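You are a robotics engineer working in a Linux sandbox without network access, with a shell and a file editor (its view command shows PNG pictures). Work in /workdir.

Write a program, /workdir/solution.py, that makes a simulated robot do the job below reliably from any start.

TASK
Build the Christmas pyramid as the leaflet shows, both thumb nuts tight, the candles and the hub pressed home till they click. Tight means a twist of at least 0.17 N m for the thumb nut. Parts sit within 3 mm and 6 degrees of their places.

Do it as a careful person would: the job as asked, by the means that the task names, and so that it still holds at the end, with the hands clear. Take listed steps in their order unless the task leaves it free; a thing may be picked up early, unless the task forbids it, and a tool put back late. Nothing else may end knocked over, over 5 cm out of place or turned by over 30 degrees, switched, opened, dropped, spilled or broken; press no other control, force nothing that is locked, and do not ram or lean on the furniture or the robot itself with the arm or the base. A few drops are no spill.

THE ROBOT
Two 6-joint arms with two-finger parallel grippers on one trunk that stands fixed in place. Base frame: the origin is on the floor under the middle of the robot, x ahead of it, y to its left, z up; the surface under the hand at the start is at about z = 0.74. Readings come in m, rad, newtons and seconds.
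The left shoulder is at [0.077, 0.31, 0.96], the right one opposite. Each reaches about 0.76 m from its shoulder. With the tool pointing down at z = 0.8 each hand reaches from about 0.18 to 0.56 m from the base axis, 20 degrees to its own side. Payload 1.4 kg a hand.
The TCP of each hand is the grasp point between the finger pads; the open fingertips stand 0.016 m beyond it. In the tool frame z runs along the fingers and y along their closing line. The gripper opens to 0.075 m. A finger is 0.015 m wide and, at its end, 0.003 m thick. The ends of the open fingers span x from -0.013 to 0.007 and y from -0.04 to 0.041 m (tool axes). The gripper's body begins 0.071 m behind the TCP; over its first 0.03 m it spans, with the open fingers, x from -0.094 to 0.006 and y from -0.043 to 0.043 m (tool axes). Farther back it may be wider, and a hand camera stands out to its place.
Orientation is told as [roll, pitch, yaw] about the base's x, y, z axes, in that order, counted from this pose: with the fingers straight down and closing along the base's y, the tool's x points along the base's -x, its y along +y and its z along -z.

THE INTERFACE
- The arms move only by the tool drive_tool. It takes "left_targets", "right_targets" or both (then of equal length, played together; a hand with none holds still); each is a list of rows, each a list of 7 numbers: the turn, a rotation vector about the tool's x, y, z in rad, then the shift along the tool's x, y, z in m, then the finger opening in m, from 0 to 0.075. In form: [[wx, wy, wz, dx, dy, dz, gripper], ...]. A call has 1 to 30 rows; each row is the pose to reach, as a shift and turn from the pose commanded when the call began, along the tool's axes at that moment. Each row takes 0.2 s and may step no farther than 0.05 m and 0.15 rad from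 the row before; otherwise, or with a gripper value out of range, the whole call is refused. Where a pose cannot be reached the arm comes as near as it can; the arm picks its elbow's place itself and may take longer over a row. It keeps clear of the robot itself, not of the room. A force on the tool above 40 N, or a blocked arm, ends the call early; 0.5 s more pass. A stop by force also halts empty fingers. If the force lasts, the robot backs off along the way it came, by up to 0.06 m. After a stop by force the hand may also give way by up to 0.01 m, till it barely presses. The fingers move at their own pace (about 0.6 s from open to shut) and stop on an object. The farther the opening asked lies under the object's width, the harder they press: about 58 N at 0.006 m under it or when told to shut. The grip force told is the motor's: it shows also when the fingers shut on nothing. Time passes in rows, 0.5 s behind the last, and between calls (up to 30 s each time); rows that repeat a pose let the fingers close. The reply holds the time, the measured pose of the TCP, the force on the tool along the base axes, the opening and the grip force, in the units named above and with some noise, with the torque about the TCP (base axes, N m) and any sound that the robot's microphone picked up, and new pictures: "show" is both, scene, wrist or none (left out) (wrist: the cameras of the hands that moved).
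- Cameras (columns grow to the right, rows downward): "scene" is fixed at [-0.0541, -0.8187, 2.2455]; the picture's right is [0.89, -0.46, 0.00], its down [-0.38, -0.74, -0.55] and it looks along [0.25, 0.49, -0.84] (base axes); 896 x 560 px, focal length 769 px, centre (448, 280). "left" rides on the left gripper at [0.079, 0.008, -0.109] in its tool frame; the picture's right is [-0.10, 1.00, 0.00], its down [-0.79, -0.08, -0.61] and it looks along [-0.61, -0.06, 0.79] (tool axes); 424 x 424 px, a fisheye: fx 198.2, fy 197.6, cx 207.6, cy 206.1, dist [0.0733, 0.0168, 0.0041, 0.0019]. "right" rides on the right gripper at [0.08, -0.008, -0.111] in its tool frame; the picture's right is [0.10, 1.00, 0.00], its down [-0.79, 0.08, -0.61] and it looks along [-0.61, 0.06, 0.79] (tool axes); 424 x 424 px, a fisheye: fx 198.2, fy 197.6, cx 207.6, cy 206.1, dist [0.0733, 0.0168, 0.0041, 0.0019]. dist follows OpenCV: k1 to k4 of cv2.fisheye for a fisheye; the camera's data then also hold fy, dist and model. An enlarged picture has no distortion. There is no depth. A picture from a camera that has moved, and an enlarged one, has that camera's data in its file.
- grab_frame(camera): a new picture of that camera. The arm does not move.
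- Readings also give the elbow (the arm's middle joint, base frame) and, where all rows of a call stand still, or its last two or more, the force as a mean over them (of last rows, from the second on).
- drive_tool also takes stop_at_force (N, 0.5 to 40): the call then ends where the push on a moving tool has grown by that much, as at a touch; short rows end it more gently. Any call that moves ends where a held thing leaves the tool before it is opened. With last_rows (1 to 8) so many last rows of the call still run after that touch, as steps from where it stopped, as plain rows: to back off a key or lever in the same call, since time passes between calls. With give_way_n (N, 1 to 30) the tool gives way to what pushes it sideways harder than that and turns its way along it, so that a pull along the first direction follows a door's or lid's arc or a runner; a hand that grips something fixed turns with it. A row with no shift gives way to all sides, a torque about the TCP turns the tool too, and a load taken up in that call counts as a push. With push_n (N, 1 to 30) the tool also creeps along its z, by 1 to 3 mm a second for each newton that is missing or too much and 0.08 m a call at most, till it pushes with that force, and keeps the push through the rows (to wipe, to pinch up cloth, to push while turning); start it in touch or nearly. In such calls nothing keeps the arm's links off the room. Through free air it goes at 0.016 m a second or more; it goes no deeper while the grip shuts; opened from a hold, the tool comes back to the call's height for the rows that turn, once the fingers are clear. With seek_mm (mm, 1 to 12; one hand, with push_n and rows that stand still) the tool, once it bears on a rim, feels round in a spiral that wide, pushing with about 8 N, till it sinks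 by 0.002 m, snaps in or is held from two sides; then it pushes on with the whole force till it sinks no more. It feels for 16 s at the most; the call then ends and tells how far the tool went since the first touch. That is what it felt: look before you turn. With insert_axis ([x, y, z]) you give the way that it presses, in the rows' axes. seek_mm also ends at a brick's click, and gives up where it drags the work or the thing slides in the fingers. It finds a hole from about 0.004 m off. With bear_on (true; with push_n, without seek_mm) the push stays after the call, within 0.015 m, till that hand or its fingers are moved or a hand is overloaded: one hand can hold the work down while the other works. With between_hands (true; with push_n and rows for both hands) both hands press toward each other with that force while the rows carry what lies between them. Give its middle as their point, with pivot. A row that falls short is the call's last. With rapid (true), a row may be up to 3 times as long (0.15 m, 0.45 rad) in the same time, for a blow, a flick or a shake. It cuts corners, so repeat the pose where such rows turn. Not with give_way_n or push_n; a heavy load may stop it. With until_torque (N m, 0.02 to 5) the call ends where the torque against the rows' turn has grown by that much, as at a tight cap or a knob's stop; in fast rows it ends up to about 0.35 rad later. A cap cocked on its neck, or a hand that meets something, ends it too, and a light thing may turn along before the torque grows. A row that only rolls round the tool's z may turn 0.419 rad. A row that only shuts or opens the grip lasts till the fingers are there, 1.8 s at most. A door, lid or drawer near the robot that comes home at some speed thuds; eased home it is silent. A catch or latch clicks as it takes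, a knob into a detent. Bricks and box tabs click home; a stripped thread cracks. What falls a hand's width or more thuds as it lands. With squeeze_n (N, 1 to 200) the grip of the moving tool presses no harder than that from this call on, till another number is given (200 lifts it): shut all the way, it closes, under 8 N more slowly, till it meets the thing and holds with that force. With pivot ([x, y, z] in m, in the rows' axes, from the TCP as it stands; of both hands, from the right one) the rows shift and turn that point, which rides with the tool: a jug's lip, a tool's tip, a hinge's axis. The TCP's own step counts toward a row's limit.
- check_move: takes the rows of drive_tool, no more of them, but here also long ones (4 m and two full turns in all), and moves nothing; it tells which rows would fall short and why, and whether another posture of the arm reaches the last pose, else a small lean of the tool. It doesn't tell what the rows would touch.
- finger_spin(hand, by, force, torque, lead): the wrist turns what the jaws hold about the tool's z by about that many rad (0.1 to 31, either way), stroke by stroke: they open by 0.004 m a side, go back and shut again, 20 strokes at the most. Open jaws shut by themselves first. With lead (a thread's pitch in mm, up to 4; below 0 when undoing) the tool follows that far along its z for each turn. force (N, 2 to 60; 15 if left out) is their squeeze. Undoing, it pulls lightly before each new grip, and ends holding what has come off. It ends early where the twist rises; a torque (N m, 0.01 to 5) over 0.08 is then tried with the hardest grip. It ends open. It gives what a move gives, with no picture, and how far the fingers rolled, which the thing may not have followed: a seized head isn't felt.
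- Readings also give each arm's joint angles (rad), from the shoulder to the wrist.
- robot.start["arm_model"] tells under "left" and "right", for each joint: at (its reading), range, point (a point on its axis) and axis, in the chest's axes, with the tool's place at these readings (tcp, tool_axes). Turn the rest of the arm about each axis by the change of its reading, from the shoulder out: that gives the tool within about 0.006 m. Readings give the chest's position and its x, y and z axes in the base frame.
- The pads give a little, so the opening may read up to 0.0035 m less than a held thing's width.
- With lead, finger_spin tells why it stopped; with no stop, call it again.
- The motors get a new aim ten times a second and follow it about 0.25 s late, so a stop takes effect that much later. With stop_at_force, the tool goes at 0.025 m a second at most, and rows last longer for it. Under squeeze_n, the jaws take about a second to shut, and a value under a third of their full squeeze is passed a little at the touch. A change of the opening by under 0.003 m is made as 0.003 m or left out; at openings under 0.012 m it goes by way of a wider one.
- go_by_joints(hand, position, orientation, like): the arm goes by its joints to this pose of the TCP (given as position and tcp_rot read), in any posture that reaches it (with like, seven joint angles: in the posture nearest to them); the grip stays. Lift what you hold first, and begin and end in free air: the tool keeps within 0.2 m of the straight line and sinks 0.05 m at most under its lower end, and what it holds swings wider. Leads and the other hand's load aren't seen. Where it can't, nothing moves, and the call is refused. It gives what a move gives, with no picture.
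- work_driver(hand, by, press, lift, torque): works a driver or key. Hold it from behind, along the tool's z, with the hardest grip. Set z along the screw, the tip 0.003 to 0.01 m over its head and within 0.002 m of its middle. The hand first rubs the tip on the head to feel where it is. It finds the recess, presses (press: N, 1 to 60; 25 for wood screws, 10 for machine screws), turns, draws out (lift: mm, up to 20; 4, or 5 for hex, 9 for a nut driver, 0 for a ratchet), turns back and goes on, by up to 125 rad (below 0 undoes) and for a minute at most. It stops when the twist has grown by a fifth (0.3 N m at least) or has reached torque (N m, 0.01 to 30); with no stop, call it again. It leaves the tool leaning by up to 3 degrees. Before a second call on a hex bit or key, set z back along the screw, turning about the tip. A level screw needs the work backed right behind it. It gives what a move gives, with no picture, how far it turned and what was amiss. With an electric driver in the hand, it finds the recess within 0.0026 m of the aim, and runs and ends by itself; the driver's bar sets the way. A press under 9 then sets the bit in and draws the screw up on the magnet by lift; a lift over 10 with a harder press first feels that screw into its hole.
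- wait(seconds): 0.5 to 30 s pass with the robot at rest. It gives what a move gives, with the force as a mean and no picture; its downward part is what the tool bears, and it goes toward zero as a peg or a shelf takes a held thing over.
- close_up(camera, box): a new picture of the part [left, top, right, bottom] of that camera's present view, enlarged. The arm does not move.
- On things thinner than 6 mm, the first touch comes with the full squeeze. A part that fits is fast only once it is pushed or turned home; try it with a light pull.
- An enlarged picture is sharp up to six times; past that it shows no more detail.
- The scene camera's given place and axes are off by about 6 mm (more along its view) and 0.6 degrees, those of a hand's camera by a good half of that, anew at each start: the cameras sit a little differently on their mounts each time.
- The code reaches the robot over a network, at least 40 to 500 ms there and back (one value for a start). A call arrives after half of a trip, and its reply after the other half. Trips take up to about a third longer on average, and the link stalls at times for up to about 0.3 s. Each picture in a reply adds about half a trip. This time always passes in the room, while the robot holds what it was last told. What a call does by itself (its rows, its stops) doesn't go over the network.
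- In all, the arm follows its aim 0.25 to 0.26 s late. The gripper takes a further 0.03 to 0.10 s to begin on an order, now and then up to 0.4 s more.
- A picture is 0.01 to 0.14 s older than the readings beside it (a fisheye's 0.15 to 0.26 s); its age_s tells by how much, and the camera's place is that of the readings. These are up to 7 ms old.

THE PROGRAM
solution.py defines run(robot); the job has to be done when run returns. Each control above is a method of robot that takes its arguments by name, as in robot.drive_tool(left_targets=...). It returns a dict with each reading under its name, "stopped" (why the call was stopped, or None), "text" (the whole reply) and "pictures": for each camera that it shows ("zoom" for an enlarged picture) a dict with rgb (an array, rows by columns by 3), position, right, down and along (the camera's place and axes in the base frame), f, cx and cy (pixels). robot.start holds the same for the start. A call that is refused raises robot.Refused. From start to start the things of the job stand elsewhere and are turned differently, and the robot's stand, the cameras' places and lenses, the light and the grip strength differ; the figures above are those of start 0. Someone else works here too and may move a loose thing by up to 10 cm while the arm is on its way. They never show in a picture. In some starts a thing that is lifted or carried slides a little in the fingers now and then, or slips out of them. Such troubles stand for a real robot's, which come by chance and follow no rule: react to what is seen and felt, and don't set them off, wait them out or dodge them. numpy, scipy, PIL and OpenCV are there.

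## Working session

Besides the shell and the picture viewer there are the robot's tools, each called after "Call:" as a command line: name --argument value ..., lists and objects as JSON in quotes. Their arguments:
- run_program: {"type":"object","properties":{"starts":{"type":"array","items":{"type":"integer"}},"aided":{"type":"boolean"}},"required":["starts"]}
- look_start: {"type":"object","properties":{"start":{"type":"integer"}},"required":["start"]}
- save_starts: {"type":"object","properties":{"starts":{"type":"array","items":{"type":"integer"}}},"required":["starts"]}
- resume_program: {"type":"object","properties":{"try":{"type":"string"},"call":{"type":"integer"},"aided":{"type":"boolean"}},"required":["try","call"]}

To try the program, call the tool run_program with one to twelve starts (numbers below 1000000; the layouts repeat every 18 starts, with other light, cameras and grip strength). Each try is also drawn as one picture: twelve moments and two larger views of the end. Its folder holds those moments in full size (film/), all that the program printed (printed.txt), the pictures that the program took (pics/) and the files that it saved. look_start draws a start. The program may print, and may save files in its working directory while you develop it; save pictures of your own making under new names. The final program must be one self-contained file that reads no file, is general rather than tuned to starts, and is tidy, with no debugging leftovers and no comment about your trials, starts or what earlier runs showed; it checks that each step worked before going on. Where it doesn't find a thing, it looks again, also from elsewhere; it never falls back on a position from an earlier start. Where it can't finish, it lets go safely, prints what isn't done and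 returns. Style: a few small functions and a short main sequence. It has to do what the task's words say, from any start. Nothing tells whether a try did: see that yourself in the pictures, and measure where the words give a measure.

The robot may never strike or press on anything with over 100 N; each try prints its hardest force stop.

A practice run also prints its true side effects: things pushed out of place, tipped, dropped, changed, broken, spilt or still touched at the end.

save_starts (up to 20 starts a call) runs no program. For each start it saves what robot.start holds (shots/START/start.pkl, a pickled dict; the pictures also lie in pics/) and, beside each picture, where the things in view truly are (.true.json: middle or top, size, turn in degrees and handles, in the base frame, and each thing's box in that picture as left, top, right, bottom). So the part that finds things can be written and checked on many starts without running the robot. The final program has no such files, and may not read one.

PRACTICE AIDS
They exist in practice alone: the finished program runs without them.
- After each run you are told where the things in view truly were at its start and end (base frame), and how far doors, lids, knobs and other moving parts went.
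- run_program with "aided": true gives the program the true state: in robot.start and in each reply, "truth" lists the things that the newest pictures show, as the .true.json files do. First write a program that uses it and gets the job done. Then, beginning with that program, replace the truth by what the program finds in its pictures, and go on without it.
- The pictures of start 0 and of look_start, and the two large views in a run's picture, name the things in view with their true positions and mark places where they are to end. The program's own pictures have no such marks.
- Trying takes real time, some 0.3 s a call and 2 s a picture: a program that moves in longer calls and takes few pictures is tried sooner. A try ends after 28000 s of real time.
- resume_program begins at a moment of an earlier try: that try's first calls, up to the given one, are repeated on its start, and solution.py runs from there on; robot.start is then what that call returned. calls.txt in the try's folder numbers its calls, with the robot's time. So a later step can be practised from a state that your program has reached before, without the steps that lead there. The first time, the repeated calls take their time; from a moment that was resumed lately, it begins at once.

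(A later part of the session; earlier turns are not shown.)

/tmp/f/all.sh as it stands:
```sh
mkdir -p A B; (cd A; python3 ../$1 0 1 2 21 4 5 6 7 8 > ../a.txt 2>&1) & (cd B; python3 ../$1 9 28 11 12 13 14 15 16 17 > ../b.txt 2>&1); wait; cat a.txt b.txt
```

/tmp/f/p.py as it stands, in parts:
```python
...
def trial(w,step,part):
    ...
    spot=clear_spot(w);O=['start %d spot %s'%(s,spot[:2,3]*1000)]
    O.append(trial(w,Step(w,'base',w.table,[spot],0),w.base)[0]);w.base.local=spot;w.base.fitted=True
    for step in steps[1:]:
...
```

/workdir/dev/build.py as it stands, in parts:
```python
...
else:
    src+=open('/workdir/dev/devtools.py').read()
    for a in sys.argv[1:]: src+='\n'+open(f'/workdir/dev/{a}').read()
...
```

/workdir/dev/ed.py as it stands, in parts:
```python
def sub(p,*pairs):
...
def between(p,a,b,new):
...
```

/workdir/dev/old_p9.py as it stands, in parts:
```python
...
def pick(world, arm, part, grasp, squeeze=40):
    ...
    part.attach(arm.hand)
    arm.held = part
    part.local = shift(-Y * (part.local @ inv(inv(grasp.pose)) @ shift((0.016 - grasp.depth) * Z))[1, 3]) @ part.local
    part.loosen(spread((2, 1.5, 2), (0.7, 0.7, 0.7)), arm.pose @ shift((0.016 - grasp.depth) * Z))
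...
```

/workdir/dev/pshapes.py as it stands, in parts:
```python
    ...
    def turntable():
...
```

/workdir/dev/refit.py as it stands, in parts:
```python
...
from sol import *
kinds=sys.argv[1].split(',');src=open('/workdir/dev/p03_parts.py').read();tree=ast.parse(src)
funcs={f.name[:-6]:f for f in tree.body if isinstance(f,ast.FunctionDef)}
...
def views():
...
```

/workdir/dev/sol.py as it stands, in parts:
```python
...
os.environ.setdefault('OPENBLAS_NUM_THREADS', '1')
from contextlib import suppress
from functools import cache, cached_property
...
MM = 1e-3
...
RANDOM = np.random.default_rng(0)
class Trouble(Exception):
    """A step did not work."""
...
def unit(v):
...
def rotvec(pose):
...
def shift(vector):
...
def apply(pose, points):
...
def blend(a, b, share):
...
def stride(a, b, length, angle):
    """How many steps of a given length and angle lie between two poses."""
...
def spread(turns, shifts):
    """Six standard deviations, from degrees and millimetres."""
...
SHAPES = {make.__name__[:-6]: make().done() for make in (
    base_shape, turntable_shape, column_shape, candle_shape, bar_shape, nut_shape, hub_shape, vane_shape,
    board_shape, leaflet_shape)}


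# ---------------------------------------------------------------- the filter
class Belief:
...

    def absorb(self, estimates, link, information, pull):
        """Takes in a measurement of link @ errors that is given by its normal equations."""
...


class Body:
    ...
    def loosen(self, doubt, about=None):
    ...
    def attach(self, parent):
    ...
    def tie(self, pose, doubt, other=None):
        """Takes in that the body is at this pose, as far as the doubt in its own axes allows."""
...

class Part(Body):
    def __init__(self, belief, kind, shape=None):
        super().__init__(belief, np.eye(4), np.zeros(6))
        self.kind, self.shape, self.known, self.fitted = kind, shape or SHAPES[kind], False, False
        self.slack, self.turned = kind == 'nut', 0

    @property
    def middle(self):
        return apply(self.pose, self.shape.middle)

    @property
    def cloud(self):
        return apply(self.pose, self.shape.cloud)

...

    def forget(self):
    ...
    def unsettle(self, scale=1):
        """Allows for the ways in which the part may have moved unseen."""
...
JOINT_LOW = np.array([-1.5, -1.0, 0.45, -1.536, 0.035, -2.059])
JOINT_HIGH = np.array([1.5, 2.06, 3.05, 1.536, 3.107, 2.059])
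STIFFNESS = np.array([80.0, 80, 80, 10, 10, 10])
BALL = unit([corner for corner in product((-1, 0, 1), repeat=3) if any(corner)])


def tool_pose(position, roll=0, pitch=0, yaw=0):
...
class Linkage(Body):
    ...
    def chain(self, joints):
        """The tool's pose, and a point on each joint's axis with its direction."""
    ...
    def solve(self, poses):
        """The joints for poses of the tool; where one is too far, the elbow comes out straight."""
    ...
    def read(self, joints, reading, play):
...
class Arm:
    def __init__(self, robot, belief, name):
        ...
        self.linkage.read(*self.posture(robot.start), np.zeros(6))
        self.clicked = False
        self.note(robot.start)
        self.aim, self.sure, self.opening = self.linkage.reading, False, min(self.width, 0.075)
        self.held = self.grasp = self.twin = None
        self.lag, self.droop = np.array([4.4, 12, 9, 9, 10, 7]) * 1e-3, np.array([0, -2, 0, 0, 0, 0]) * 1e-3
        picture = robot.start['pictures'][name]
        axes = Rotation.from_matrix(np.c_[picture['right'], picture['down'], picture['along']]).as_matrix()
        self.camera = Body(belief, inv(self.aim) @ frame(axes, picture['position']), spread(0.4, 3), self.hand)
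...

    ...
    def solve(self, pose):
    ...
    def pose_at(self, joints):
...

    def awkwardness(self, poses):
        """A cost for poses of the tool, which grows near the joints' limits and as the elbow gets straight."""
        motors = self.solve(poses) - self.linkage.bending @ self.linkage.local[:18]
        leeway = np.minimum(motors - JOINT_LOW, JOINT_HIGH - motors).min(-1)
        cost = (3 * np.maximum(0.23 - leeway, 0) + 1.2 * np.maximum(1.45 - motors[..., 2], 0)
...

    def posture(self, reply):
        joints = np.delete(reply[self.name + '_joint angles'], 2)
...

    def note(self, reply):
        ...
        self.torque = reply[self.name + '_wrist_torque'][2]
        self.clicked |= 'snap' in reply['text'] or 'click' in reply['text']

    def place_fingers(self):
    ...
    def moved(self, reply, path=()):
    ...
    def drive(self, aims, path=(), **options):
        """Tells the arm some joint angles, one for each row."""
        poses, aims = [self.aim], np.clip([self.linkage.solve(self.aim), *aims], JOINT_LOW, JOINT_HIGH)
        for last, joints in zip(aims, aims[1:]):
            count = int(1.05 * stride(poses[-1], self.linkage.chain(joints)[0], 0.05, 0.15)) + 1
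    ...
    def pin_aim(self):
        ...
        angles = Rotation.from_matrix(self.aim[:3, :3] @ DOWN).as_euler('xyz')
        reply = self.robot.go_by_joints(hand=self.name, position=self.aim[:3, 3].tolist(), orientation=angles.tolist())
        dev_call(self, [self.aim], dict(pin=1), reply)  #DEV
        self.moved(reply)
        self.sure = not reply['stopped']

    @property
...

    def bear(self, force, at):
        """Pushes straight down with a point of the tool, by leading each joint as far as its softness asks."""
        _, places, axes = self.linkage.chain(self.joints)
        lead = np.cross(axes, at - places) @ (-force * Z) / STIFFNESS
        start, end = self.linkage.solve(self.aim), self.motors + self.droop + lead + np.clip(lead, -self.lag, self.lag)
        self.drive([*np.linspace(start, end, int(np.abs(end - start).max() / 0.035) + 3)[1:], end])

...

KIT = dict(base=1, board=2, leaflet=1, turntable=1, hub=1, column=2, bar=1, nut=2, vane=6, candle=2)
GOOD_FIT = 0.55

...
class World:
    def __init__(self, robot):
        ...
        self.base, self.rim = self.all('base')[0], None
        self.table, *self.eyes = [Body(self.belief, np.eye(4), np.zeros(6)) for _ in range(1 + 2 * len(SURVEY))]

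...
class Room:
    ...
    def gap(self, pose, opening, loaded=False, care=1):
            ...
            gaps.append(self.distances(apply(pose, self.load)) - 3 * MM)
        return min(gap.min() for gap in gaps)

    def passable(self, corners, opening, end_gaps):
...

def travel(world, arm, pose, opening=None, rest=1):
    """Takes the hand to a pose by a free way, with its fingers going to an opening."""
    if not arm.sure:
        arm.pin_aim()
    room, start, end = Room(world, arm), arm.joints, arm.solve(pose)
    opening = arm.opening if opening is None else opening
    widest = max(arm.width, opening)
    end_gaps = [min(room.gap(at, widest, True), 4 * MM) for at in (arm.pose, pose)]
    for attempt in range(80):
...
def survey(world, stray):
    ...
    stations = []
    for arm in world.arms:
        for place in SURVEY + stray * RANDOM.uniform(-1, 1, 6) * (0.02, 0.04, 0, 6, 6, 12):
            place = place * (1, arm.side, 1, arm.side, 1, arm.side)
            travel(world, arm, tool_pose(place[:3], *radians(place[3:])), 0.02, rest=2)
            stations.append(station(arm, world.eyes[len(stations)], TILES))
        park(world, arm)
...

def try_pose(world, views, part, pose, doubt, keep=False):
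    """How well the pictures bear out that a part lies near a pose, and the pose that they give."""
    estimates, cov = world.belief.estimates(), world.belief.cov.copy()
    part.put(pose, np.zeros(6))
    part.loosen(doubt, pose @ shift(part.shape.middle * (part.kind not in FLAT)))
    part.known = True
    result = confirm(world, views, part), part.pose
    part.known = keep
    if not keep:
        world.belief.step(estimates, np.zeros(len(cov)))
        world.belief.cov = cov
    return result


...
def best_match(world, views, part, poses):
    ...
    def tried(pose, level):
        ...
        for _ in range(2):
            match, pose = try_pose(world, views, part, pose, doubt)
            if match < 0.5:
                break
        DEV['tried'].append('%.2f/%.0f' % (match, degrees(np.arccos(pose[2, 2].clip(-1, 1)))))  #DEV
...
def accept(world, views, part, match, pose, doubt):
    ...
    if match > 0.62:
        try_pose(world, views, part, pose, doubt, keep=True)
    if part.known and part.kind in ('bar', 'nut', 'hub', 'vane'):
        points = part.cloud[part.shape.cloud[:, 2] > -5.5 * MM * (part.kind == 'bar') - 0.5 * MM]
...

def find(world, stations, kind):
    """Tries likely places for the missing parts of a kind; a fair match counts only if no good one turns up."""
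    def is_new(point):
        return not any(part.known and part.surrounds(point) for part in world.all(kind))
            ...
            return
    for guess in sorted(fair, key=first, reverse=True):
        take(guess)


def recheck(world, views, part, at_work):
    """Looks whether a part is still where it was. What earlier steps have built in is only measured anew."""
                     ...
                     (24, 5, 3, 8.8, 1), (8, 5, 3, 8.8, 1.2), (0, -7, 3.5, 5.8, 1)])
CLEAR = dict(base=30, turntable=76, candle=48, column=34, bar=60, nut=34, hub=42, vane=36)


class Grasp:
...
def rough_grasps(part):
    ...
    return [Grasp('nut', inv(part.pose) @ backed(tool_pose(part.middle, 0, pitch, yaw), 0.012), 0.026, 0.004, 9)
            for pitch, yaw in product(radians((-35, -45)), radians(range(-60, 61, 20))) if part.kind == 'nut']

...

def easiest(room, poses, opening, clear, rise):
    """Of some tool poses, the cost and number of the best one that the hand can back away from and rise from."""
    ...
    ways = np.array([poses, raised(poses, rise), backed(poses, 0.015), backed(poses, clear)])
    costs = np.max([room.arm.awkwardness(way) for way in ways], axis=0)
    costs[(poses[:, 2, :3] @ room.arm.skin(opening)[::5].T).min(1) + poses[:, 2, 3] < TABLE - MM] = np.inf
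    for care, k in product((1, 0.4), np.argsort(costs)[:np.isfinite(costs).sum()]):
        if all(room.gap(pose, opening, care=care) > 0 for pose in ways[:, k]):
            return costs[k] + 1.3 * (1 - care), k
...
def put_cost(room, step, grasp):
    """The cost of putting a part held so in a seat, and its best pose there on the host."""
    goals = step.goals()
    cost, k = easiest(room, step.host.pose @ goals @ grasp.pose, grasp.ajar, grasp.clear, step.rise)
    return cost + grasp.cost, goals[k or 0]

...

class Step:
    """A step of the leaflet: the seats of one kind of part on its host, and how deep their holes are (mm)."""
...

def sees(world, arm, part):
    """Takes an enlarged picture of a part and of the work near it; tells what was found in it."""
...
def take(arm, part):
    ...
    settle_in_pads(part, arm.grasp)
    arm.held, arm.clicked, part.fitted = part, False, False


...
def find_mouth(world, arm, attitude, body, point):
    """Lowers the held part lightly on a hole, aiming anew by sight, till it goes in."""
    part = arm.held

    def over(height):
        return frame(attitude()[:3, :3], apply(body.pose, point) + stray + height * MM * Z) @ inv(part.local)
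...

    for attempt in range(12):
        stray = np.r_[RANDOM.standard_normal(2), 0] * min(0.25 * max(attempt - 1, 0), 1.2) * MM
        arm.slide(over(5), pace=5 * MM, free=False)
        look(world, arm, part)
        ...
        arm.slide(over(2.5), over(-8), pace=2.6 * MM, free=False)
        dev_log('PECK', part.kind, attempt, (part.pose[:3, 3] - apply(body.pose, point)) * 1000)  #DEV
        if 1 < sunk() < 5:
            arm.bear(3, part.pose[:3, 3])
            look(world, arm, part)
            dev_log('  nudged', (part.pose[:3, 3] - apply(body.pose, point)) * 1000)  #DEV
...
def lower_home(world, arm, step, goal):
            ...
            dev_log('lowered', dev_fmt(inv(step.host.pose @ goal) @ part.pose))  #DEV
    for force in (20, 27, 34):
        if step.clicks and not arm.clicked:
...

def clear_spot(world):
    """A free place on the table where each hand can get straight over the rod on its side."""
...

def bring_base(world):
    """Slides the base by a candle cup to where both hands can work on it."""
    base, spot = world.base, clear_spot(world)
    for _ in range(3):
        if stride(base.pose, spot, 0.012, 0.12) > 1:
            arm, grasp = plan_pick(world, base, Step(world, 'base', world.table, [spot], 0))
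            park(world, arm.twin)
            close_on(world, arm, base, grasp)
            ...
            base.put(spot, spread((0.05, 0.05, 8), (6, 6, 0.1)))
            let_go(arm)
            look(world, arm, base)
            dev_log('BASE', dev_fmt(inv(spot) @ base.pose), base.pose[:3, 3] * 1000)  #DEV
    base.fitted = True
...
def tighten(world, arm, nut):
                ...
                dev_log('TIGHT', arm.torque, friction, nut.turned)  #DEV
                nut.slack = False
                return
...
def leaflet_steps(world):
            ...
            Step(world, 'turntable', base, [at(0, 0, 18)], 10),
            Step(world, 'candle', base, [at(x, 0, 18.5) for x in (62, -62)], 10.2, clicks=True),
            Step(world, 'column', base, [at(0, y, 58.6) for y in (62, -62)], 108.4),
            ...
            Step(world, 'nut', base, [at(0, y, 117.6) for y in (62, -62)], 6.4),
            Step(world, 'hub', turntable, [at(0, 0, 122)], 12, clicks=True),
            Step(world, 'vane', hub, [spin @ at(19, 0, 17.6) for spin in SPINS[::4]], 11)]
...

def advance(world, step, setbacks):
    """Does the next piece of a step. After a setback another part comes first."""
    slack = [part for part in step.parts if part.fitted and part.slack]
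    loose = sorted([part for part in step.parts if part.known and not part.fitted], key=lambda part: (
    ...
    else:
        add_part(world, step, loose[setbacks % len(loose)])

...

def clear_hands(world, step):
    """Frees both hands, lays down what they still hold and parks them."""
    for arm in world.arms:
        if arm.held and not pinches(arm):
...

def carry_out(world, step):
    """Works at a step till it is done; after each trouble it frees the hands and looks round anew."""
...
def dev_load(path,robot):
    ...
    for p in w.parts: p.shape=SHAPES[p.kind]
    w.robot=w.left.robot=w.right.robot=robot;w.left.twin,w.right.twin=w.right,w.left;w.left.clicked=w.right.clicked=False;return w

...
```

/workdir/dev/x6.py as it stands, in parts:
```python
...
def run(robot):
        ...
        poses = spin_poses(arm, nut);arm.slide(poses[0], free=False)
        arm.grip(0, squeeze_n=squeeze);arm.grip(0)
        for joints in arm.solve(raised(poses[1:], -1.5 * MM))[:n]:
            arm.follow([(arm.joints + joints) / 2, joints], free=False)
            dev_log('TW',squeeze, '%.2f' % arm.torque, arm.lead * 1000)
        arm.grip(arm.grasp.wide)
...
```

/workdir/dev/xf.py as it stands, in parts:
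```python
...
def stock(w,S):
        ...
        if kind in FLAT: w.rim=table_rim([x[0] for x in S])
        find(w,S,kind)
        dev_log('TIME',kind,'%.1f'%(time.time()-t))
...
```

```bash
cd /workdir/dev; mkdir -p /workdir/dev/old33; cp p[0-9]*.py old33/; cat > /tmp/e1.py <<'EOF'
from ed import *
sub('p01_maths.py',("from contextlib import suppress","from contextlib import contextmanager, suppress"))
sub('p04_filter.py',
("""    def absorb(self, estimates, link""","""    @contextmanager
    def on_trial(self):
        \"\"\"What is learned within is dropped again.\"\"\"
        estimates, cov = self.estimates(), self.cov.copy()
        yield
        self.step(estimates, np.zeros(len(cov)))
        self.cov = cov

    def absorb(self, estimates, link"""),
("""class Part(Body):
    def __init__(self, belief, kind, shape=None):
        super().__init__(belief, np.eye(4), np.zeros(6))
        self.kind, self.shape, self.known, self.fitted = kind, shape or SHAPES[kind], False, False
        self.slack, self.turned = kind == 'nut', 0
""","""class Part(Body):
    \"\"\"It is known once it is found, fitted while it sits in its seat, and fast once it has clicked or is tight.\"\"\"

    def __init__(self, belief, kind, shape=None):
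        super().__init__(belief, np.eye(4), np.zeros(6))
        self.kind, self.shape, self.turned = kind, shape or SHAPES[kind], 0
        self.known = self.fitted = self.fast = False

    @property
    def load(self):
        return [body for body in self.belief.bodies if body.parent is self]
"""))
sub('p06_arm.py',
("""STIFFNESS = np.array([80.0, 80, 80, 10, 10, 10])
""","""STIFFNESS = np.array([80.0, 80, 80, 10, 10, 10])
DRAW_IN = np.array([0, -0.49, 1, -0.51, 0, 0])   # bends the elbow, keeping the tool's bearing and pitch
MOST_LEAD = 0.118
"""),
("""        self.clicked = False
        self.note(robot.start)
""","""        self.held = self.grasp = self.twin = None
        self.mishaps = []
        self.note(robot.start)
"""),
("""        self.held = self.grasp = self.twin = None
        self.lag""","""        self.lag"""),
("""    def awkwardness(self, poses):
        \"\"\"A cost for poses of the tool, which grows near the joints' limits and as the elbow gets straight.\"\"\"
        motors = self.solve(poses) - self.linkage.bending @ self.linkage.local[:18]
""","""    def motors_at(self, poses):
        return self.solve(poses) - self.linkage.bending @ self.linkage.local[:18]

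    def awkwardness(self, poses):
        \"\"\"A cost for poses of the tool, which grows near the joints' limits and as the elbow gets straight.\"\"\"
        motors = self.motors_at(poses)
"""),
("""    def posture(self, reply):""","""    def misgiving(self, poses):
        \"\"\"A cost for poses of the tool like those in which something has gone wrong.\"\"\"
        scale = np.array([0.3, 0.3, 0.3, 0.06])
        return sum(0.5 * np.exp(-np.square((poses - mishap) / scale).sum((1, 2))) for mishap in self.mishaps)

    def trunk_gap(self, motors, opening):
        \"\"\"How much nearer the hand may be told to come to the robot's own trunk and shoulders.\"\"\"
        x, y, z = np.abs(apply(self.linkage.chain(motors)[0], self.skin(opening))).T
        trunk = norm(np.maximum([x - 0.15, y - 0.44, z - 0.845], 0), axis=0) - 0.043
        shoulders = norm([x - 0.06, y - 0.3, np.maximum(z - 0.98, 0)], axis=0) - 0.11
        return min(trunk.min(), shoulders.min())

    def posture(self, reply):"""),
("""        self.clicked |= 'snap' in reply['text'] or 'click' in reply['text']
""","""        if self.held and self.held.kind in CLICKING:
            self.held.fast |= 'snap' in reply['text'] or 'click' in reply['text']
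"""),
("""        poses, aims = [self.aim], np.clip([self.linkage.solve(self.aim), *aims], JOINT_LOW, JOINT_HIGH)
""","""        poses, aims = [self.aim], np.array([self.linkage.solve(self.aim), *aims])
        aims = np.clip(aims + np.maximum(JOINT_LOW[2] - aims[:, 2:3], 0) * DRAW_IN, JOINT_LOW, JOINT_HIGH)
"""),
("""    def bear(self, force, at):
        \"\"\"Pushes straight down with a point of the tool, by leading each joint as far as its softness asks.\"\"\"
        _, places, axes = self.linkage.chain(self.joints)
        lead = np.cross(axes, at - places) @ (-force * Z) / STIFFNESS
        start, end = self.linkage.solve(self.aim), self.motors + self.droop + lead + np.clip(lead, -self.lag, self.lag)
""","""    def lead_for(self, force, pose, at):
        \"\"\"How far the soft joints must be led for a point in the tool's axes to push straight down.\"\"\"
        _, places, axes = self.linkage.chain(self.solve(pose))
        lead = np.cross(axes, apply(pose, at) - places) @ (-force * Z) / STIFFNESS
        return self.droop + lead + np.clip(lead, -self.lag, self.lag)

    def can_bear(self, force, pose, at):
        \"\"\"The arm counts as blocked where it is told a pose too far from the one that it is in.\"\"\"
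        lead = self.lead_for(force, pose, at)
        return (norm((self.pose_at(self.solve(pose) + lead) - pose)[:3, 3]) < MOST_LEAD
                and self.trunk_gap(self.motors_at(pose) + lead, 0) > 0)

    def bear(self, force):
        \"\"\"Pushes the held part straight down.\"\"\"
        start = self.linkage.solve(self.aim)
        end = self.motors + self.lead_for(force, self.pose, self.held.local[:3, 3])
"""),
("""        reply = self.robot.go_by_joints(hand=self.name, position=self.aim[:3, 3].tolist(), orientation=angles.tolist())
        dev_call(self, [self.aim], dict(pin=1), reply)  #DEV
        self.moved(reply)
        self.sure = not reply['stopped']
""","""        with suppress(self.robot.Refused):
            reply = self.robot.go_by_joints(hand=self.name, position=self.aim[:3, 3].tolist(),
                                            orientation=angles.tolist())
            dev_call(self, [self.aim], dict(pin=1), reply)  #DEV
            self.moved(reply)
            self.sure = not reply['stopped']
"""))
sub('p03_parts.py',("""    board_shape, leaflet_shape)}""","""    board_shape, leaflet_shape)}
KIT = dict(base=1, board=2, leaflet=1, turntable=1, hub=1, column=2, bar=1, nut=2, vane=6, candle=2)
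CLICKING = 'candle', 'hub'"""))
sub('p07_world.py',
("""KIT = dict(base=1, board=2, leaflet=1, turntable=1, hub=1, column=2, bar=1, nut=2, vane=6, candle=2)
""",""),
("self.table, *self.eyes","self.spot, *self.eyes"),
("""        return min(gap.min() for gap in gaps)
""","""        return min(self.arm.trunk_gap(self.arm.motors_at(pose), opening), *(gap.min() for gap in gaps))
"""),
("""def travel(world, arm, pose, opening=None, rest=1):
    \"\"\"Takes the hand to a pose by a free way, with its fingers going to an opening.\"\"\"
    if not arm.sure:
        arm.pin_aim()
    room, start, end = Room(world, arm), arm.joints, arm.solve(pose)
    opening = arm.opening if opening is None else opening
    widest = max(arm.width, opening)
""","""def get_clear(room, arm):
    \"\"\"Takes a hand that is all but touching something a little way to where it has most room.\"\"\"
    def ease(pose):
        gaps = [room.gap(blend(arm.pose, pose, share), arm.width, True) for share in (0.25, 0.6, 1)]
        return sum(gaps) - 2 * MM * min(arm.awkwardness(pose), 5)

    if room.gap(arm.pose, arm.width, True) < 0:
        dev_log('GET CLEAR', arm.name, room.gap(arm.pose, arm.width, True))  #DEV
        arm.slide(max([shift(0.02 * way) @ arm.pose for way in BALL], key=ease), pace=6 * MM, free=False)


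def travel(world, arm, pose, opening=None, rest=1):
    \"\"\"Takes the hand to a pose by a free way, with its fingers going to an opening.\"\"\"
    room, opening = Room(world, arm), arm.opening if opening is None else opening
    if opening < arm.opening - 0.02:
        arm.grip(opening)
    get_clear(room, arm)
    if not arm.sure:
        arm.pin_aim()
    start, end, widest = arm.joints, arm.solve(pose), max(arm.width, opening)
"""))
sub('p08_finder.py',
("""def try_pose(world, views, part, pose, doubt, keep=False):
    \"\"\"How well the pictures bear out that a part lies near a pose, and the pose that they give.\"\"\"
    estimates, cov = world.belief.estimates(), world.belief.cov.copy()
    part.put(pose, np.zeros(6))
    part.loosen(doubt, pose @ shift(part.shape.middle * (part.kind not in FLAT)))
    part.known = True
    result = confirm(world, views, part), part.pose
    part.known = keep
    if not keep:
        world.belief.step(estimates, np.zeros(len(cov)))
        world.belief.cov = cov
    return result
""","""def assume(world, views, part, pose, doubt):
    \"\"\"Takes a part to lie near a pose; tells how well the pictures bear out the part or the load that hides it.\"\"\"
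    part.put(pose, np.zeros(6))
    part.loosen(doubt, pose @ shift(part.shape.middle * (part.kind not in FLAT)))
    part.known = True
    matches = [confirm(world, views, each) for each in [part] + part.load]
    return max(matches[0], np.mean(matches) + 0.15 * bool(part.load))
"""),
("""            match, pose = try_pose(world, views, part, pose, doubt)
            if match < 0.5:
""","""            with world.belief.on_trial():
                match, pose, part.known = assume(world, views, part, pose, doubt), part.pose, False
            if match < 0.5:
"""),
("        try_pose(world, views, part, pose, doubt, keep=True)\n","        assume(world, views, part, pose, doubt)\n"),
("""def find(world, stations, kind):
    \"\"\"Tries likely places for the missing parts of a kind; a fair match counts only if no good one turns up.\"\"\"
""","""def find(world, stations, kind, seats):
    \"\"\"Tries likely places for the missing parts of a kind; a fair match or a seat counts if no good match turns up.\"\"\"
"""),
("""            return
    for guess in sorted(fair""","""            return
    for seat in seats:
        match, *rest = best_match(world, views, world.missing(kind)[0], seat @ SYMMETRIES[kind][:8])
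        dev_log('seat', kind, *DEV['tried'])  #DEV
        fair.append((match + 0.1, *rest))
    for guess in sorted(fair"""))
between('p08_finder.py','def recheck(',None,'''def find_spin(world, views, turntable):
    """The turntable spins at a touch, so every way that it may face is tried."""
    def match(spin):
        with world.belief.on_trial():
            turntable.local = turntable.local @ spin
            value = confirm(world, views, turntable)  #DEV
            dev_log('spin', degrees(rotvec(spin)[2]), '%.2f' % value)  #DEV
            return value + 0.05 * (spin is SPINS[0])  #DEV
            return confirm(world, views, turntable) + 0.05 * (spin is SPINS[0])

    turntable.local = turntable.local @ max(SPINS[-3:] + SPINS[:5], key=match)


def recheck(world, views, part, at_work):
    """Looks whether a part is still where it was. What is fast or built in is only measured anew."""
    if part.parent:
        part.unsettle()
        if part.kind == 'turntable':
            find_spin(world, views, part)
        match = confirm(world, views, part)
        dev_log('recheck', part.kind, '%.2f' % match, DEV['shares'])  #DEV
        if match < 0.4 and at_work and not part.fast:
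            part.forget()
    else:
        fitted = part.fitted
        match, pose, doubt = best_match(world, views, part, [part.pose])
        accept(world, views, part, match - 0.05 * (part.kind not in FLAT), pose, doubt)
        part.fitted = fitted and part.known


def take_stock(world, step):
    """Looks all round for every thing, and again from other places if some are missing."""
    for arm in world.arms:
        find_fingers(world, arm)
    for _ in range(2):
        stations = survey(world, world.rim is not None)
        for kind in KIT:
            for part in world.all(kind):
                if part.known:
                    recheck(world, sum(stations, []), part, kind == step.kind)
            if world.missing(kind):
                if kind in FLAT:
                    world.rim = table_rim([views[0] for views in stations])
                find(world, stations, kind, step.host.pose @ step.seats if kind == step.kind else [])
        if all(part.known for part in world.parts):
            return
''')
sub('p09_plan.py',
("radians((-35, -45))","radians((-35, -45, -55))"),
("def easiest(room, poses, opening, clear, rise):","def easiest(room, poses, opening, clear, rise, suits=np.any):"),
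("costs = np.max([room.arm.awkwardness(way) for way in ways], axis=0)\n","costs = np.max([room.arm.awkwardness(way) for way in ways], axis=0) + room.arm.misgiving(poses)\n"),
("        if all(room.gap(pose, opening, care=care) > 0 for pose in ways[:, k]):","        if suits(poses[k]) and all(room.gap(pose, opening, care=care) > 0 for pose in ways[:, k]):"),
("""    goals = step.goals()
    cost, k = easiest(room, step.host.pose @ goals @ grasp.pose, grasp.ajar, grasp.clear, step.rise)
""","""    def strong_enough(pose):
        return step.kind not in CLICKING or room.arm.can_bear(PRESSES[0], pose, inv(grasp.pose)[:3, 3])

    goals = step.goals()
    cost, k = easiest(room, step.host.pose @ goals @ grasp.pose, grasp.ajar, grasp.clear, step.rise, strong_enough)
"""),
("""CLEAR = dict(base=30, turntable=76, candle=48, column=34, bar=60, nut=34, hub=42, vane=36)
""","""CLEAR = dict(base=30, turntable=76, candle=48, column=34, bar=60, nut=34, hub=42, vane=36)
PRESSES = 20, 26, 33
"""))
between('p10_work.py','class Step:','def sees(','''# How far (mm) beside the mark a part is aimed at each try: along the fingers' faces, and across them.
STRAYS = [(0, 0), (0, 0), (1.5, 0), (-1.5, 0), (3, 0), (-3, 0), (0, 1.5), (0, -1.5),
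          *product((0.8, -0.8, 2.3, -2.3), (0.8, -0.8))]


class Step:
    """A step of the leaflet: the seats of one kind of part on its host, and how deep their holes are (mm)."""

    def __init__(self, world, kind, host, seats, depth, spindle=None):
        self.parts, self.kind, self.host, self.seats = world.all(kind), kind, host, seats
        self.depth, self.spindle, self.tries = depth * MM, spindle, 0
        self.rise = self.depth + (0.044 if spindle else 0.016)
        self.poses = np.array([seat @ symmetry for seat in seats for symmetry in SYMMETRIES[kind]])

    @property
    def done(self):
        return all(part.fitted and (part.fast or self.kind != 'nut') for part in self.parts)

    def goals(self):
        """Every pose on the host that the next part may take."""
        taken = [part.local[:3, 3] for part in self.parts if part.fitted]
        return np.array([pose for pose in self.poses if all(norm(pose[:3, 3] - place) > 9 * MM for place in taken)])

    def mouths(self, goal):
        """Where the part's origin is when it meets each of its holes or pins, as points on some body."""
        return [(self.spindle, 0.139 * Z)] * bool(self.spindle) + [(self.host, goal[:3, 3] + self.depth * Z)]

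    def judge(self, part):
        """Notes whether a part sits in a seat. Where a click is due, that alone tells."""
        local = inv(self.host.pose) @ part.pose
        goal = min(self.poses, key=lambda pose: stride(pose, local, 0.01, 0.2))
        x, y, z = (local - goal)[:3, 3] / MM
        sits = np.hypot(x, y) < 8 and -9 < z < 5 and norm(rotvec(inv(goal) @ local)) < 0.22
        part.fitted = part.fast or (sits and self.kind not in CLICKING)
        if np.hypot(x, y) < 30: dev_log('JUDGE', part.kind, dev_fmt(inv(goal) @ local), part.fitted)  #DEV
        part.attach(self.host if part.fitted else None)
        if part.fitted:
            doubt = spread((1.2, 1.2, 2 if self.kind in ('vane', 'bar') else 90), (0.5, 0.5, 0.5 + part.turned))
            part.tie(self.host.pose @ goal, doubt, self.host)


''')
sub('p10_work.py',
("    arm.held, arm.clicked, part.fitted = part, False, False\n","    arm.held = part\n"),
("""    for attempt in range(12):
        stray = np.r_[RANDOM.standard_normal(2), 0] * min(0.25 * max(attempt - 1, 0), 1.2) * MM
""","""    across = unit(arm.pose[:3, 1] * (1, 1, 0))
    for stray in STRAYS @ np.array([np.cross(across, Z), across]) * MM:
"""),
("dev_log('PECK', part.kind, attempt, ","dev_log('PECK', part.kind, '%.1f' % (norm(stray) * 1000), "),
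("            arm.bear(3, part.pose[:3, 3])\n","            arm.bear(3)\n"))
between('p10_work.py','    for force in (20, 27, 34):','def clear_spot','''    for force in PRESSES:
        if part.kind not in CLICKING or part.fast:
            return
        arm.bear(force)
        arm.bear(0)
        look(world, arm, part)
        dev_log('pressed', force, part.fast, dev_fmt(inv(step.host.pose @ goal) @ part.pose))  #DEV
    if not part.fast:
        raise Trouble(f'the {part.kind} does not click')


def leave(world, arm, step):
    """Lets go of a part in its seat and looks whether it sits there."""
    part, part.fitted = arm.held, True
    let_go(arm, step.host)
    part.loosen(spread(1, (0.5, 0.5, 1)))
    seen = part in sees(world, arm, part)
    step.judge(part)
    dev_log('LEFT', part.kind, seen, part.fast)  #DEV
    if not (part.fast or (seen and part.fitted)):
        raise Trouble(f'the {part.kind} is not seen in its seat')


def put(world, arm, step, goal):
    part = arm.held
    dev_log('put', part.kind, (step.host.pose @ goal @ inv(part.local))[:3, :3].T.ravel())  #DEV
    travel(world, arm, raised(step.host.pose @ goal @ inv(part.local), step.rise))
    look(world, arm, part)
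    for body, point in step.mouths(goal):
        find_mouth(world, arm, lambda: step.host.pose @ goal, body, point)
    lower_home(world, arm, step, goal)
    leave(world, arm, step)


''')
sub('p10_work.py',("    part, part.fitted = arm.held, True\n    let_go(arm, step.host)","    part = arm.held\n    part.fitted = True\n    let_go(arm, step.host)"),
("""def bring_base(world):
    \"\"\"Slides the base by a candle cup to where both hands can work on it.\"\"\"
    base, spot = world.base, clear_spot(world)
    for _ in range(3):
        if stride(base.pose, spot, 0.012, 0.12) > 1:
            arm, grasp = plan_pick(world, base, Step(world, 'base', world.table, [spot], 0))
""","""def bring_base(world, step):
    \"\"\"Slides the base by a candle cup to where both hands can work on it.\"\"\"
    base = world.base
    spot = world.spot.local = world.spot.local if base.load else clear_spot(world)
    for _ in range(3 * (step.tries < 5)):
        if stride(base.pose, spot, 0.012, 0.12) > 1 + 2 * bool(base.load):
            arm, grasp = plan_pick(world, base, step)
"""))
sub('p12_nuts.py',("nut.slack = False","nut.fast = True"),
("""    let_go(arm)
    let_go(arm.twin)
""","""    arm.grip(0)
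    let_go(arm.twin)
    let_go(arm)
"""))
sub('p13_main.py',("world.table","world.spot"),(", 10.2, clicks=True)",", 10.2)"),(", 12, clicks=True)",", 12)"),
("def advance(world, step, setbacks):","def advance(world, step):"),
("if part.fitted and part.slack]","if part.fitted and not part.fast and part.kind == 'nut']"),
("bring_base(world)","bring_base(world, step)"),("loose[setbacks % len(loose)]","loose[step.tries % len(loose)]"),
("""    for arm in world.arms:
        if arm.held and not pinches(arm):
""","""    for arm in world.arms:
        if arm.held and arm.held.fast:
            leave(world, arm, step)
        if arm.held and not pinches(arm):
"""))
between('p13_main.py','def carry_out',None,'''def review(world, steps, step):
    """Frees the hands, looks all round and tells whether everything is done."""
    clear_hands(world, step)
    take_stock(world, step)
    for each in steps[1:]:
        for part in each.parts:
            if part.known and not part.fitted:
                each.judge(part)
    dev_save(world, 'stock')  #DEV
    return all(each.done for each in steps)


def run(robot):
    robot = Counter(robot)  #DEV
    world = World(robot)
    if 'RESUME' in globals(): world = dev_load(RESUME, robot)  #DEV
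    steps = leaflet_steps(world)
    step = steps[0]
    while step.tries < 7 + len(step.parts):
        try:
            if not DEV.pop('skip', 0) and review(world, steps, step):  #DEV
                break  #DEV
            if 0:  #DEV
              pass  #DEV
            for step in steps:
                while not step.done:
                    advance(world, step)
                    dev_save(world, step.kind)  #DEV
        except Exception as trouble:
            print(f'Setback: {trouble}.')
            dev_log('TROUBLE', trouble, '' if isinstance(trouble, (Trouble, robot.Refused)) else __import__('traceback').format_exc())  #DEV
            for arm in world.arms:
                arm.mishaps += [arm.pose] * bool(arm.grasp)
        step.tries += 1
    with suppress(Trouble, robot.Refused):
        clear_hands(world, step)
    undone = [step.kind for step in steps if not step.done]
    print('Not done: ' + ', '.join(undone) if undone else 'The pyramid is built.')
''')
sub('p13_main.py',("""            if not DEV.pop('skip', 0) and review(world, steps, step):  #DEV
                break  #DEV
            if 0:  #DEV
              pass  #DEV
""","""            if review(world, steps, step):
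                break
"""),
("""    clear_hands(world, step)
    take_stock(world, step)
""","""    if DEV.pop('skip', 0): return False  #DEV
    clear_hands(world, step)
    take_stock(world, step)
"""))
sub('devtools.py',(";w.left.clicked=w.right.clicked=False;return w",""";
    if not hasattr(w,'spot'):
        w.spot=w.table;w.spot.local=w.base.pose
        for a in w.arms: a.mishaps=[]
        for p in w.parts: p.fast=p.fitted and (p.kind in CLICKING or p.kind=='nut' and not p.slack)
    return w"""))
sub('xf.py',("find(w,S,kind)","find(w,S,kind,[])"))
EOF
PYTHONPATH=/workdir/dev python3 /tmp/e1.py && python3 build.py && grep -n "clicked\|\.slack\|clicks\|world.table\|try_pose\|check_seat" sol.py; python3 -m pyflakes sol.py 2>&1 | head
```

```text
406:    """It is known once it is found, fitted while it sits in its seat, and fast once it has clicked or is tight."""
1751:    """Lowers the held part, which is in its hole, on to its seat, and presses it till it clicks if it should."""
2189:        for p in w.parts: p.fast=p.fitted and (p.kind in CLICKING or p.kind=='nut' and not p.slack)
python3.13: No module named pyflakes
```

```bash
cd /tmp/f; python3 - <<'EOF'
s=open('p.py').read()
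s=s.replace("O.append(trial(w,Step(w,'base',w.table,[spot],0),w.base)[0])","w.spot.local=spot;O.append(trial(w,steps[0],w.base)[0])")
open('p.py','w').write(s)
EOF
cat > g.py <<'EOF'
exec(open('/workdir/dev/xf.py').read())
DEV['quiet']=1
w=dev_load('/tmp/f/w08.pkl',None)
for arm in w.arms:
    print('park',arm.trunk_gap(arm.motors_at(tool_pose((0.26, 0.42 * arm.side, 0.99), yaw=0.5 * arm.side)),0.075))
    for place in SURVEY:
        m=[]
        for k in range(200):
            p=(place+RANDOM.uniform(-1, 1, 6) * (0.02, 0.04, 0, 6, 6, 12))* (1, arm.side, 1, arm.side, 1, arm.side)
            m.append(arm.trunk_gap(arm.motors_at(tool_pose(p[:3], *radians(p[3:]))),0.02))
        print(min(m))
EOF
python3 g.py; export PYTHONPATH=$PYTHONPATH:/workdir/dev; time bash all.sh p.py
```

```text
park 0.06957474098947113
0.04495592969769378
0.15310263598670537
0.14308052384552017
0.25260888015655925
0.14267338650621803
0.10816540183939903
park 0.07183283739314757
0.05470299393088597
0.16986999293663668
0.1533638513533888
0.26122856939017164
0.1461413010690102
0.11967925219665786
start 0 spot [358. -20.] base(419,25|0) l0.1 put 0.1 2s 
   nut(629,-142|90) r0.5 >l put 1.2 13s | r0.4 >l put 1.2 10s | r1.5 put 2.0 0s | r0.6 put 1.0 0s | r0.6 put 1.4 0s | r0.6 put 1.8 0s | r0.4 >l put 1.2 14s 
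   nut(629,-142|90) r0.4 >l put 1.2 14s
start 1 spot [362.   8.] base(542,30|0) r1.5 put 0.1 0s 
   vane(618,-177|11) r1.0 >l >r put 1.0 5s
start 2 spot [350.  36.] base(443,51|0) l0.1 put 0.1 1s 
   hub(626,-296|28) r0.0 put 1.6 0s 
   vane(322,-78|161) r0.1 >l put 0.3 5s
start 3 spot [358.  28.] base(423,11|0) l0.1 put 0.1 1s
start 4 spot [346.  40.] base(505,21|0) l0.4 put 0.1 1s
start 5 spot [362.  -8.] base(458,16|0) r0.6 put 0.1 1s 
   hub(606,-326|29) r0.0 put 1.6 1s
start 6 spot [398.  64.] base(450,117|0) l0.2 put 0.1 1s 
   nut(631,-2|180) r0.5 >l put 0.1 3s 
   nut(631,-2|180) r0.5 >l put 0.1 3s 
   nut(669,-149|90) r0.6 NO MEETING [ 410. -320.  740.] 3s | r0.8 >l put 1.2 4s | NOPICK 0s | r1.0 put 1.4 0s | r0.9 put 9.4 3s | r1.5 put 1.8 0s | NOPICK 0s 
   nut(669,-149|90) NOPICK 0s 
   hub(649,-200|29) r0.8 put 2.6 1s
start 7 spot [410.   0.] base(499,36|0) l0.3 put 0.2 1s 
   nut(613,-48|90) r0.8 >l put 1.2 14s | l0.5 >r put 0.8 11s | l0.9 put 1.5 1s | l0.6 put 1.5 1s | r0.9 put 1.4 0s | r0.7 put 1.8 0s | r0.6 >l put 1.1 9s 
   nut(613,-48|90) r0.6 >l put 1.1 9s 
   nut(578,-380|90) r0.2 >l put 1.2 14s | r0.7 >l put 1.0 13s | r0.2 put 1.7 1s | r0.1 put 1.4 0s | r0.1 put 1.1 0s | r0.4 put 1.5 1s | r0.0 >l put 1.2 13s 
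   nut(578,-380|90) r0.0 >l put 1.2 12s 
   vane(546,-168|5) r1.0 put 0.9 1s 
   vane(379,-280|33) r0.2 put 1.8 1s
start 8 spot [362. -12.] base(405,-5|0) r0.0 put 0.1 0s 
   vane(295,-180|32) NOPICK 1s
start 9 spot [350.  36.] base(477,105|0) l0.1 put 0.1 1s 
   vane(330,-302|136) NOPICK 0s 
   vane(349,-112|0) NOPICK 1s
start 10 spot [358.  28.] base(399,36|0) r0.3 put 0.1 2s
start 11 spot [358. -20.] base(524,-13|0) r0.5 put 0.4 1s 
   nut(586,-153|90) r0.3 >l put 1.7 18s | r0.6 >l put 0.8 11s | r0.9 put 1.6 1s | r0.3 put 1.0 0s | r0.2 put 1.4 0s | r0.2 put 1.8 0s | r0.9 put 1.9 0s 
   nut(586,-153|90) r0.9 put 1.9 0s 
   vane(336,-337|0) r0.1 >l >r put 0.3 5s
start 12 spot [402. -28.] base(450,-66|0) r0.4 put 0.1 1s 
   vane(554,-249|4) r1.0 put 0.4 1s 
   vane(551,-352|5) r1.0 put 0.4 1s
start 13 spot [330. -56.] base(437,-75|0) r0.1 put 0.1 0s 
   nut(489,-156|90) r0.1 >l put 0.7 15s | r0.1 >l put 0.8 15s | l0.7 put 1.1 1s | r0.1 put 1.5 0s | r0.0 put 1.4 0s | r0.2 put 1.4 0s | r0.4 put 1.5 1s 
   nut(489,-156|90) r0.4 put 1.5 1s 
   vane(231,-237|163) r0.3 >l put 0.5 3s 
   vane(268,-354|35) NOPICK 0s
start 14 spot [398.   0.] base(488,32|0) r0.5 put 0.4 1s 
   nut(684,-156|180) r0.6 >l put 0.5 2s 
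   nut(684,-156|180) r0.6 >l put 0.5 2s 
   hub(640,-322|30) r0.0 put 1.7 0s
start 15 spot [346.  60.] base(499,79|0) l0.2 put 0.4 1s 
   nut(641,-138|90) r0.6 >l put 1.1 9s | r1.0 >l put 1.4 10s | r0.5 >l put 1.0 10s | r0.7 put 1.8 0s | r0.8 put 1.4 0s | r0.7 put 1.8 0s | r0.8 >l put 0.7 11s 
   nut(641,-138|90) r0.8 >l put 0.7 11s
start 16 spot [390.  40.] base(482,81|0) l0.4 put 0.1 1s 
   nut(667,-77|90) r0.6 NO MEETING [ 410. -340.  740.] 6s | r1.0 NO MEETING [ 410. -340.  740.] 4s | r1.5 >l put 1.2 3s | r0.9 put 1.9 0s | r0.8 put 10.1 2s | r0.8 put 9.3 2s | r0.8 >l put 1.7 4s 
   nut(667,-77|90) r0.8 >l put 1.7 4s
start 17 spot [362. -16.] base(443,-3|0) r0.1 put 0.1 0s 
   nut(570,-121|137) r0.3 >l put 0.3 3s | r0.1 >l put 0.2 5s | r0.3 >l put 0.2 14s | r0.3 >l put 0.2 14s | r0.0 >l put 0.6 12s | r1.0 >l put 0.2 9s | r0.3 >l put 0.2 13s 
   nut(570,-121|137) r0.3 >l put 0.2 14s
real	5m11.143s
user	9m9.516s
sys	0m0.460s
```

```bash
cd /tmp/f; cat q.py; grep -n "plan vane\|TROUBLE\|SET DOWN\|HAND OVER" /workdir/runs/033_start45/dev.log | cut -c1-200; grep -n "ACCEPT True vane" /workdir/runs/033_start45/dev.log | head -6 | cut -c1-150;  grep -n "plan vane\|TROUBLE\|SET DOWN\|HAND OVER" /workdir/runs/033_start49/dev.log | cut -c1-200;  grep -n "plan vane\|TROUBLE\|SET DOWN\|HAND OVER" /workdir/runs/033_start44/dev.log | cut -c1-200
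```

```text
exec(open('/workdir/dev/xf.py').read())
DEV['quiet']=1
def why(w,part,arm):
    room=Room(w,arm,[]);rows=[]
    for g in grasps(part.kind):
        poses=np.array([part.pose@g.turned(sy).pose for sy in SYMMETRIES[part.kind]])
        ways=np.array([poses, raised(poses, .03), backed(poses, 0.015), backed(poses, g.clear)])
        costs=np.max([arm.awkwardness(x) for x in ways],axis=0)
        for k in np.flatnonzero(np.isfinite(costs)):
            if poses[k][2,2]>-.3: continue
            skin=arm.skin(g.wide);margin=np.clip(0.07 * norm(skin * (1, 0, 1) - 0.016 * Z, axis=1) + 2 * MM, 0, 0.011)
            P=apply(poses[k],skin);d=room.distances(P)-margin;i=d.argmin()
            rows.append((min(room.gap(p,g.wide) for p in ways[:,k]),d[i],costs[k],g.cost,skin[i],P[i],poses[k]))
    rows.sort(key=lambda r:-r[0]);print(part.kind,part.middle*1000,'low',part.cloud[:,2].min(),len(rows))
    for r in rows[:3]: print('   gap %.1f %.1f awk %.1f gc %.1f'%(r[0]*1000,r[1]*1000,r[2],r[3]),r[4]*1000,r[5]*1000,'z',r[6][:3,2],'x',r[6][:3,0])
def near(w,x,y): return min(w.parts,key=lambda p:norm(p.middle[:2]-np.array([x,y])*MM)+(p.kind in FLAT))
for s,x,y in [(0,462,-316),(1,618,-177),(2,322,-78),(9,349,-112),(10,326,234),(11,388,196),(12,629,-396),(13,231,-237),(7,379,-280),(8,295,-180),(9,330,-302),(14,684,-156)]:
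    w=dev_load('/tmp/f/w%02d.pkl'%s,None);w.base.local=clear_spot(w);p=near(w,x,y);print(s,end=' ');why(w,p,w.nearer_arm(p))
for s,x,y in [(0,629,-142),(16,667,-77)]:
  for yaw in (0,45,90,135):
    w=dev_load('/tmp/f/w%02d.pkl'%s,None);w.base.local=clear_spot(w);p=near(w,x,y);p.local=shift(np.r_[p.middle[:2],.7523])@turn(Z*radians(yaw))@turn(Y*pi/2)@shift(-p.shape.middle);print(s,yaw,end=' ');why(w,p,w.nearer_arm(p))
335:251 TROUBLE the column does not sit in its place
455:357 TROUBLE the bar is not seen where it should be
1034:765 TROUBLE the right hand was stopped: stopped in row 1 (left hand): the held thing left the tool; the commanded pose is now the measured one
1551:1131 TROUBLE the left hand was stopped: stopped in row 1 (right hand): the held thing left the tool; the commanded pose is now the measured one
1614:1196 plan vane right 1.60 (0.0 -0.0 -19.5 mm | -0.0 0.0 180.0 deg) True
1632:1213 HAND OVER (10.7 -0.0 19.1 mm | -178.5 0.0 23.5 deg)
1702:1282 plan vane right 1.12 (15.4 -0.0 16.4 mm | -166.3 0.0 68.9 deg) 
1772:1350 plan vane left 2.29 (5.3 0.0 19.1 mm | 0.0 165.0 0.0 deg) 
1888:1458 plan vane right 2.26 (16.8 -0.0 19.8 mm | -166.3 0.0 68.9 deg) 
1994:1543 plan vane right 1.06 (11.2 -0.0 23.1 mm | -178.5 0.0 23.5 deg) 
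2062:1596 plan vane right 1.14 (11.2 -0.0 23.1 mm | -178.5 0.0 23.5 deg) 
87:68 ACCEPT True vane 0.79 [ 488.08 -112.25  762.44] [ 0.06 -0.    1.  ] 0.79/6 0.67/172 0.54/172 0.48/116 0.76/3 0.77/3
89:68 ACCEPT True vane 0.77 [ 418.93 -213.87  762.22] [0. 0. 1.] 0.49/122 0.52/59 0.54/173 0.41/25 0.75/0 0.44/0
91:68 ACCEPT True vane 0.85 [ 332.89 -300.52  750.54] [ 0.18 -0.68 -0.71] 0.72/45 0.85/135 0.72/46 0.85/135 0.61/6 0.61/6
93:68 ACCEPT True vane 0.79 [ 486.97 -214.78  762.4 ] [0.03 0.   1.  ] 0.78/2 0.61/56 0.66/174 0.54/172 0.76/1 0.76/1
95:68 ACCEPT True vane 0.78 [ 420.07 -111.3   762.17] [-0.01 -0.    1.  ] 0.71/175 0.70/176 0.76/9 0.42/40 0.75/1 0.76/1
98:68 ACCEPT True vane 0.82 [ 351.54 -110.54  762.25] [-0.  0.  1.] 0.75/172 0.73/174 0.49/22 0.45/153 0.79/0 0.78/0
225:193 TROUBLE the left hand was stopped: out of reach
229:196 SET DOWN candle 1 [ 0.97 -0.26  0.    0.26  0.97  0.    0.    0.    1.    0.33  0.46  0.74]
983:808 TROUBLE the right hand was stopped: stopped in row 1 (left hand): the held thing left the tool; the commanded pose is now the measured one
1484:1217 TROUBLE the left hand was stopped: stopped in row 1 (right hand): the held thing left the tool; the commanded pose is now the measured one
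1486:1218 TROUBLE the left hand was stopped: stopped in row 1 (right hand): the held thing left the tool; the commanded pose is now the measured one
1660:1401 plan vane right 1.96 (33.2 0.0 -4.2 mm | 0.0 -45.0 0.0 deg) True
1678:1418 HAND OVER (10.7 -0.0 19.1 mm | -178.5 0.0 23.5 deg)
1739:1484 plan vane right 0.50 (5.3 0.0 19.1 mm | 0.0 165.0 0.0 deg) 
1845:1554 TROUBLE the vane does not go in
1849:1557 SET DOWN vane 1 [ 0.71 -0.71  0.    0.71  0.71 -0.    0.   -0.    1.    0.3  -0.53  0.75]
1942:1657 plan vane right 0.48 (8.0 0.0 19.5 mm | 0.0 180.0 0.0 deg) 
1951:1666 TROUBLE the right hand was stopped: out of reach
2032:1755 plan vane right 0.47 (8.0 0.0 19.5 mm | 0.0 180.0 0.0 deg) 
2081:1792 plan vane right 0.47 (5.3 0.0 19.1 mm | 0.0 165.0 0.0 deg) 
2132:1851 plan vane right 0.52 (5.3 0.0 19.1 mm | 0.0 165.0 0.0 deg) 
2182:1892 plan vane right 0.77 (11.2 -0.0 23.1 mm | -178.5 0.0 23.5 deg) 
2250:1955 plan vane left 3.34 (20.8 0.0 22.1 mm | 178.5 -0.0 23.5 deg) 
2257:1969 TROUBLE the left hand was stopped: out of reach
2336:2063 plan vane left 3.73 (20.8 0.0 22.1 mm | 178.5 -0.0 23.5 deg) 
2343:2080 TROUBLE the left hand was stopped: out of reach
2504:2240 TROUBLE a base is not found
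2660:2427 plan vane left 3.16 (20.8 0.0 22.1 mm | 178.5 -0.0 23.5 deg) 
2667:2441 TROUBLE the left hand was stopped: out of reach
2754:2551 plan vane left 3.49 (20.8 0.0 22.1 mm | 178.5 -0.0 23.5 deg) 
2761:2567 TROUBLE the left hand was stopped: out of reach
2860:2686 plan vane left 3.92 (20.8 0.0 22.1 mm | 178.5 -0.0 23.5 deg) 
2867:2702 TROUBLE the left hand was stopped: out of reach
2946:2796 plan vane right 12.62 (11.2 0.0 23.1 mm | -0.0 -165.0 -0.0 deg) True
2964:2812 HAND OVER (33.2 0.0 -4.2 mm | 0.0 -45.0 0.0 deg)
2991:2842 HAND OVER (13.2 -0.0 18.1 mm | -173.9 0.0 46.6 deg)
362:316 TROUBLE the column is not seen where it should be
366:320 SET DOWN column 1 [-0.97  0.26  0.   -0.26 -0.97 -0.    0.    0.    1.    0.37  0.48  0.78]
1448:1211 plan vane left 2.15 (5.3 0.0 19.1 mm | 0.0 165.0 0.0 deg) 
1455:1226 TROUBLE the left hand was stopped: out of reach
1534:1324 plan vane right 0.70 (10.7 0.0 19.1 mm | -0.0 -165.0 -0.0 deg) 
1584:1373 plan vane right 0.47 (10.7 -0.0 19.1 mm | -178.5 0.0 23.5 deg) 
1652:1433 plan vane right 0.42 (8.0 0.0 19.5 mm | 0.0 180.0 0.0 deg) 
1701:1474 plan vane right 0.52 (10.7 -0.0 19.1 mm | -178.5 0.0 23.5 deg) 
1817:1580 plan vane right 0.43 (8.0 0.0 19.5 mm | 0.0 180.0 0.0 deg) 
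1868:1627 plan vane left 2.45 (20.8 0.0 22.1 mm | 178.5 -0.0 23.5 deg) 
1875:1643 TROUBLE the left hand was stopped: out of reach
1954:1740 plan vane left 2.88 (20.8 0.0 22.1 mm | 178.5 -0.0 23.5 deg) 
1961:1756 TROUBLE the left hand was stopped: out of reach
2041:1858 plan vane left 2.65 (20.8 0.0 22.1 mm | 178.5 -0.0 23.5 deg) 
2048:1874 TROUBLE the left hand was stopped: out of reach
2128:1976 plan vane left 2.18 (20.8 0.0 22.1 mm | 178.5 -0.0 23.5 deg) 
2135:1991 TROUBLE the left hand was stopped: out of reach
2215:2095 plan vane left 2.23 (20.8 0.0 22.1 mm | 178.5 -0.0 23.5 deg) 
2222:2111 TROUBLE the left hand was stopped: out of reach
2223:2111 TROUBLE it found no way there; nothing moved
2224:2111 TROUBLE it found no way there; nothing moved
2225:2111 TROUBLE it found no way there; nothing moved
2226:2111 TROUBLE it found no way there; nothing moved
2227:2111 TROUBLE it found no way there; nothing moved
```

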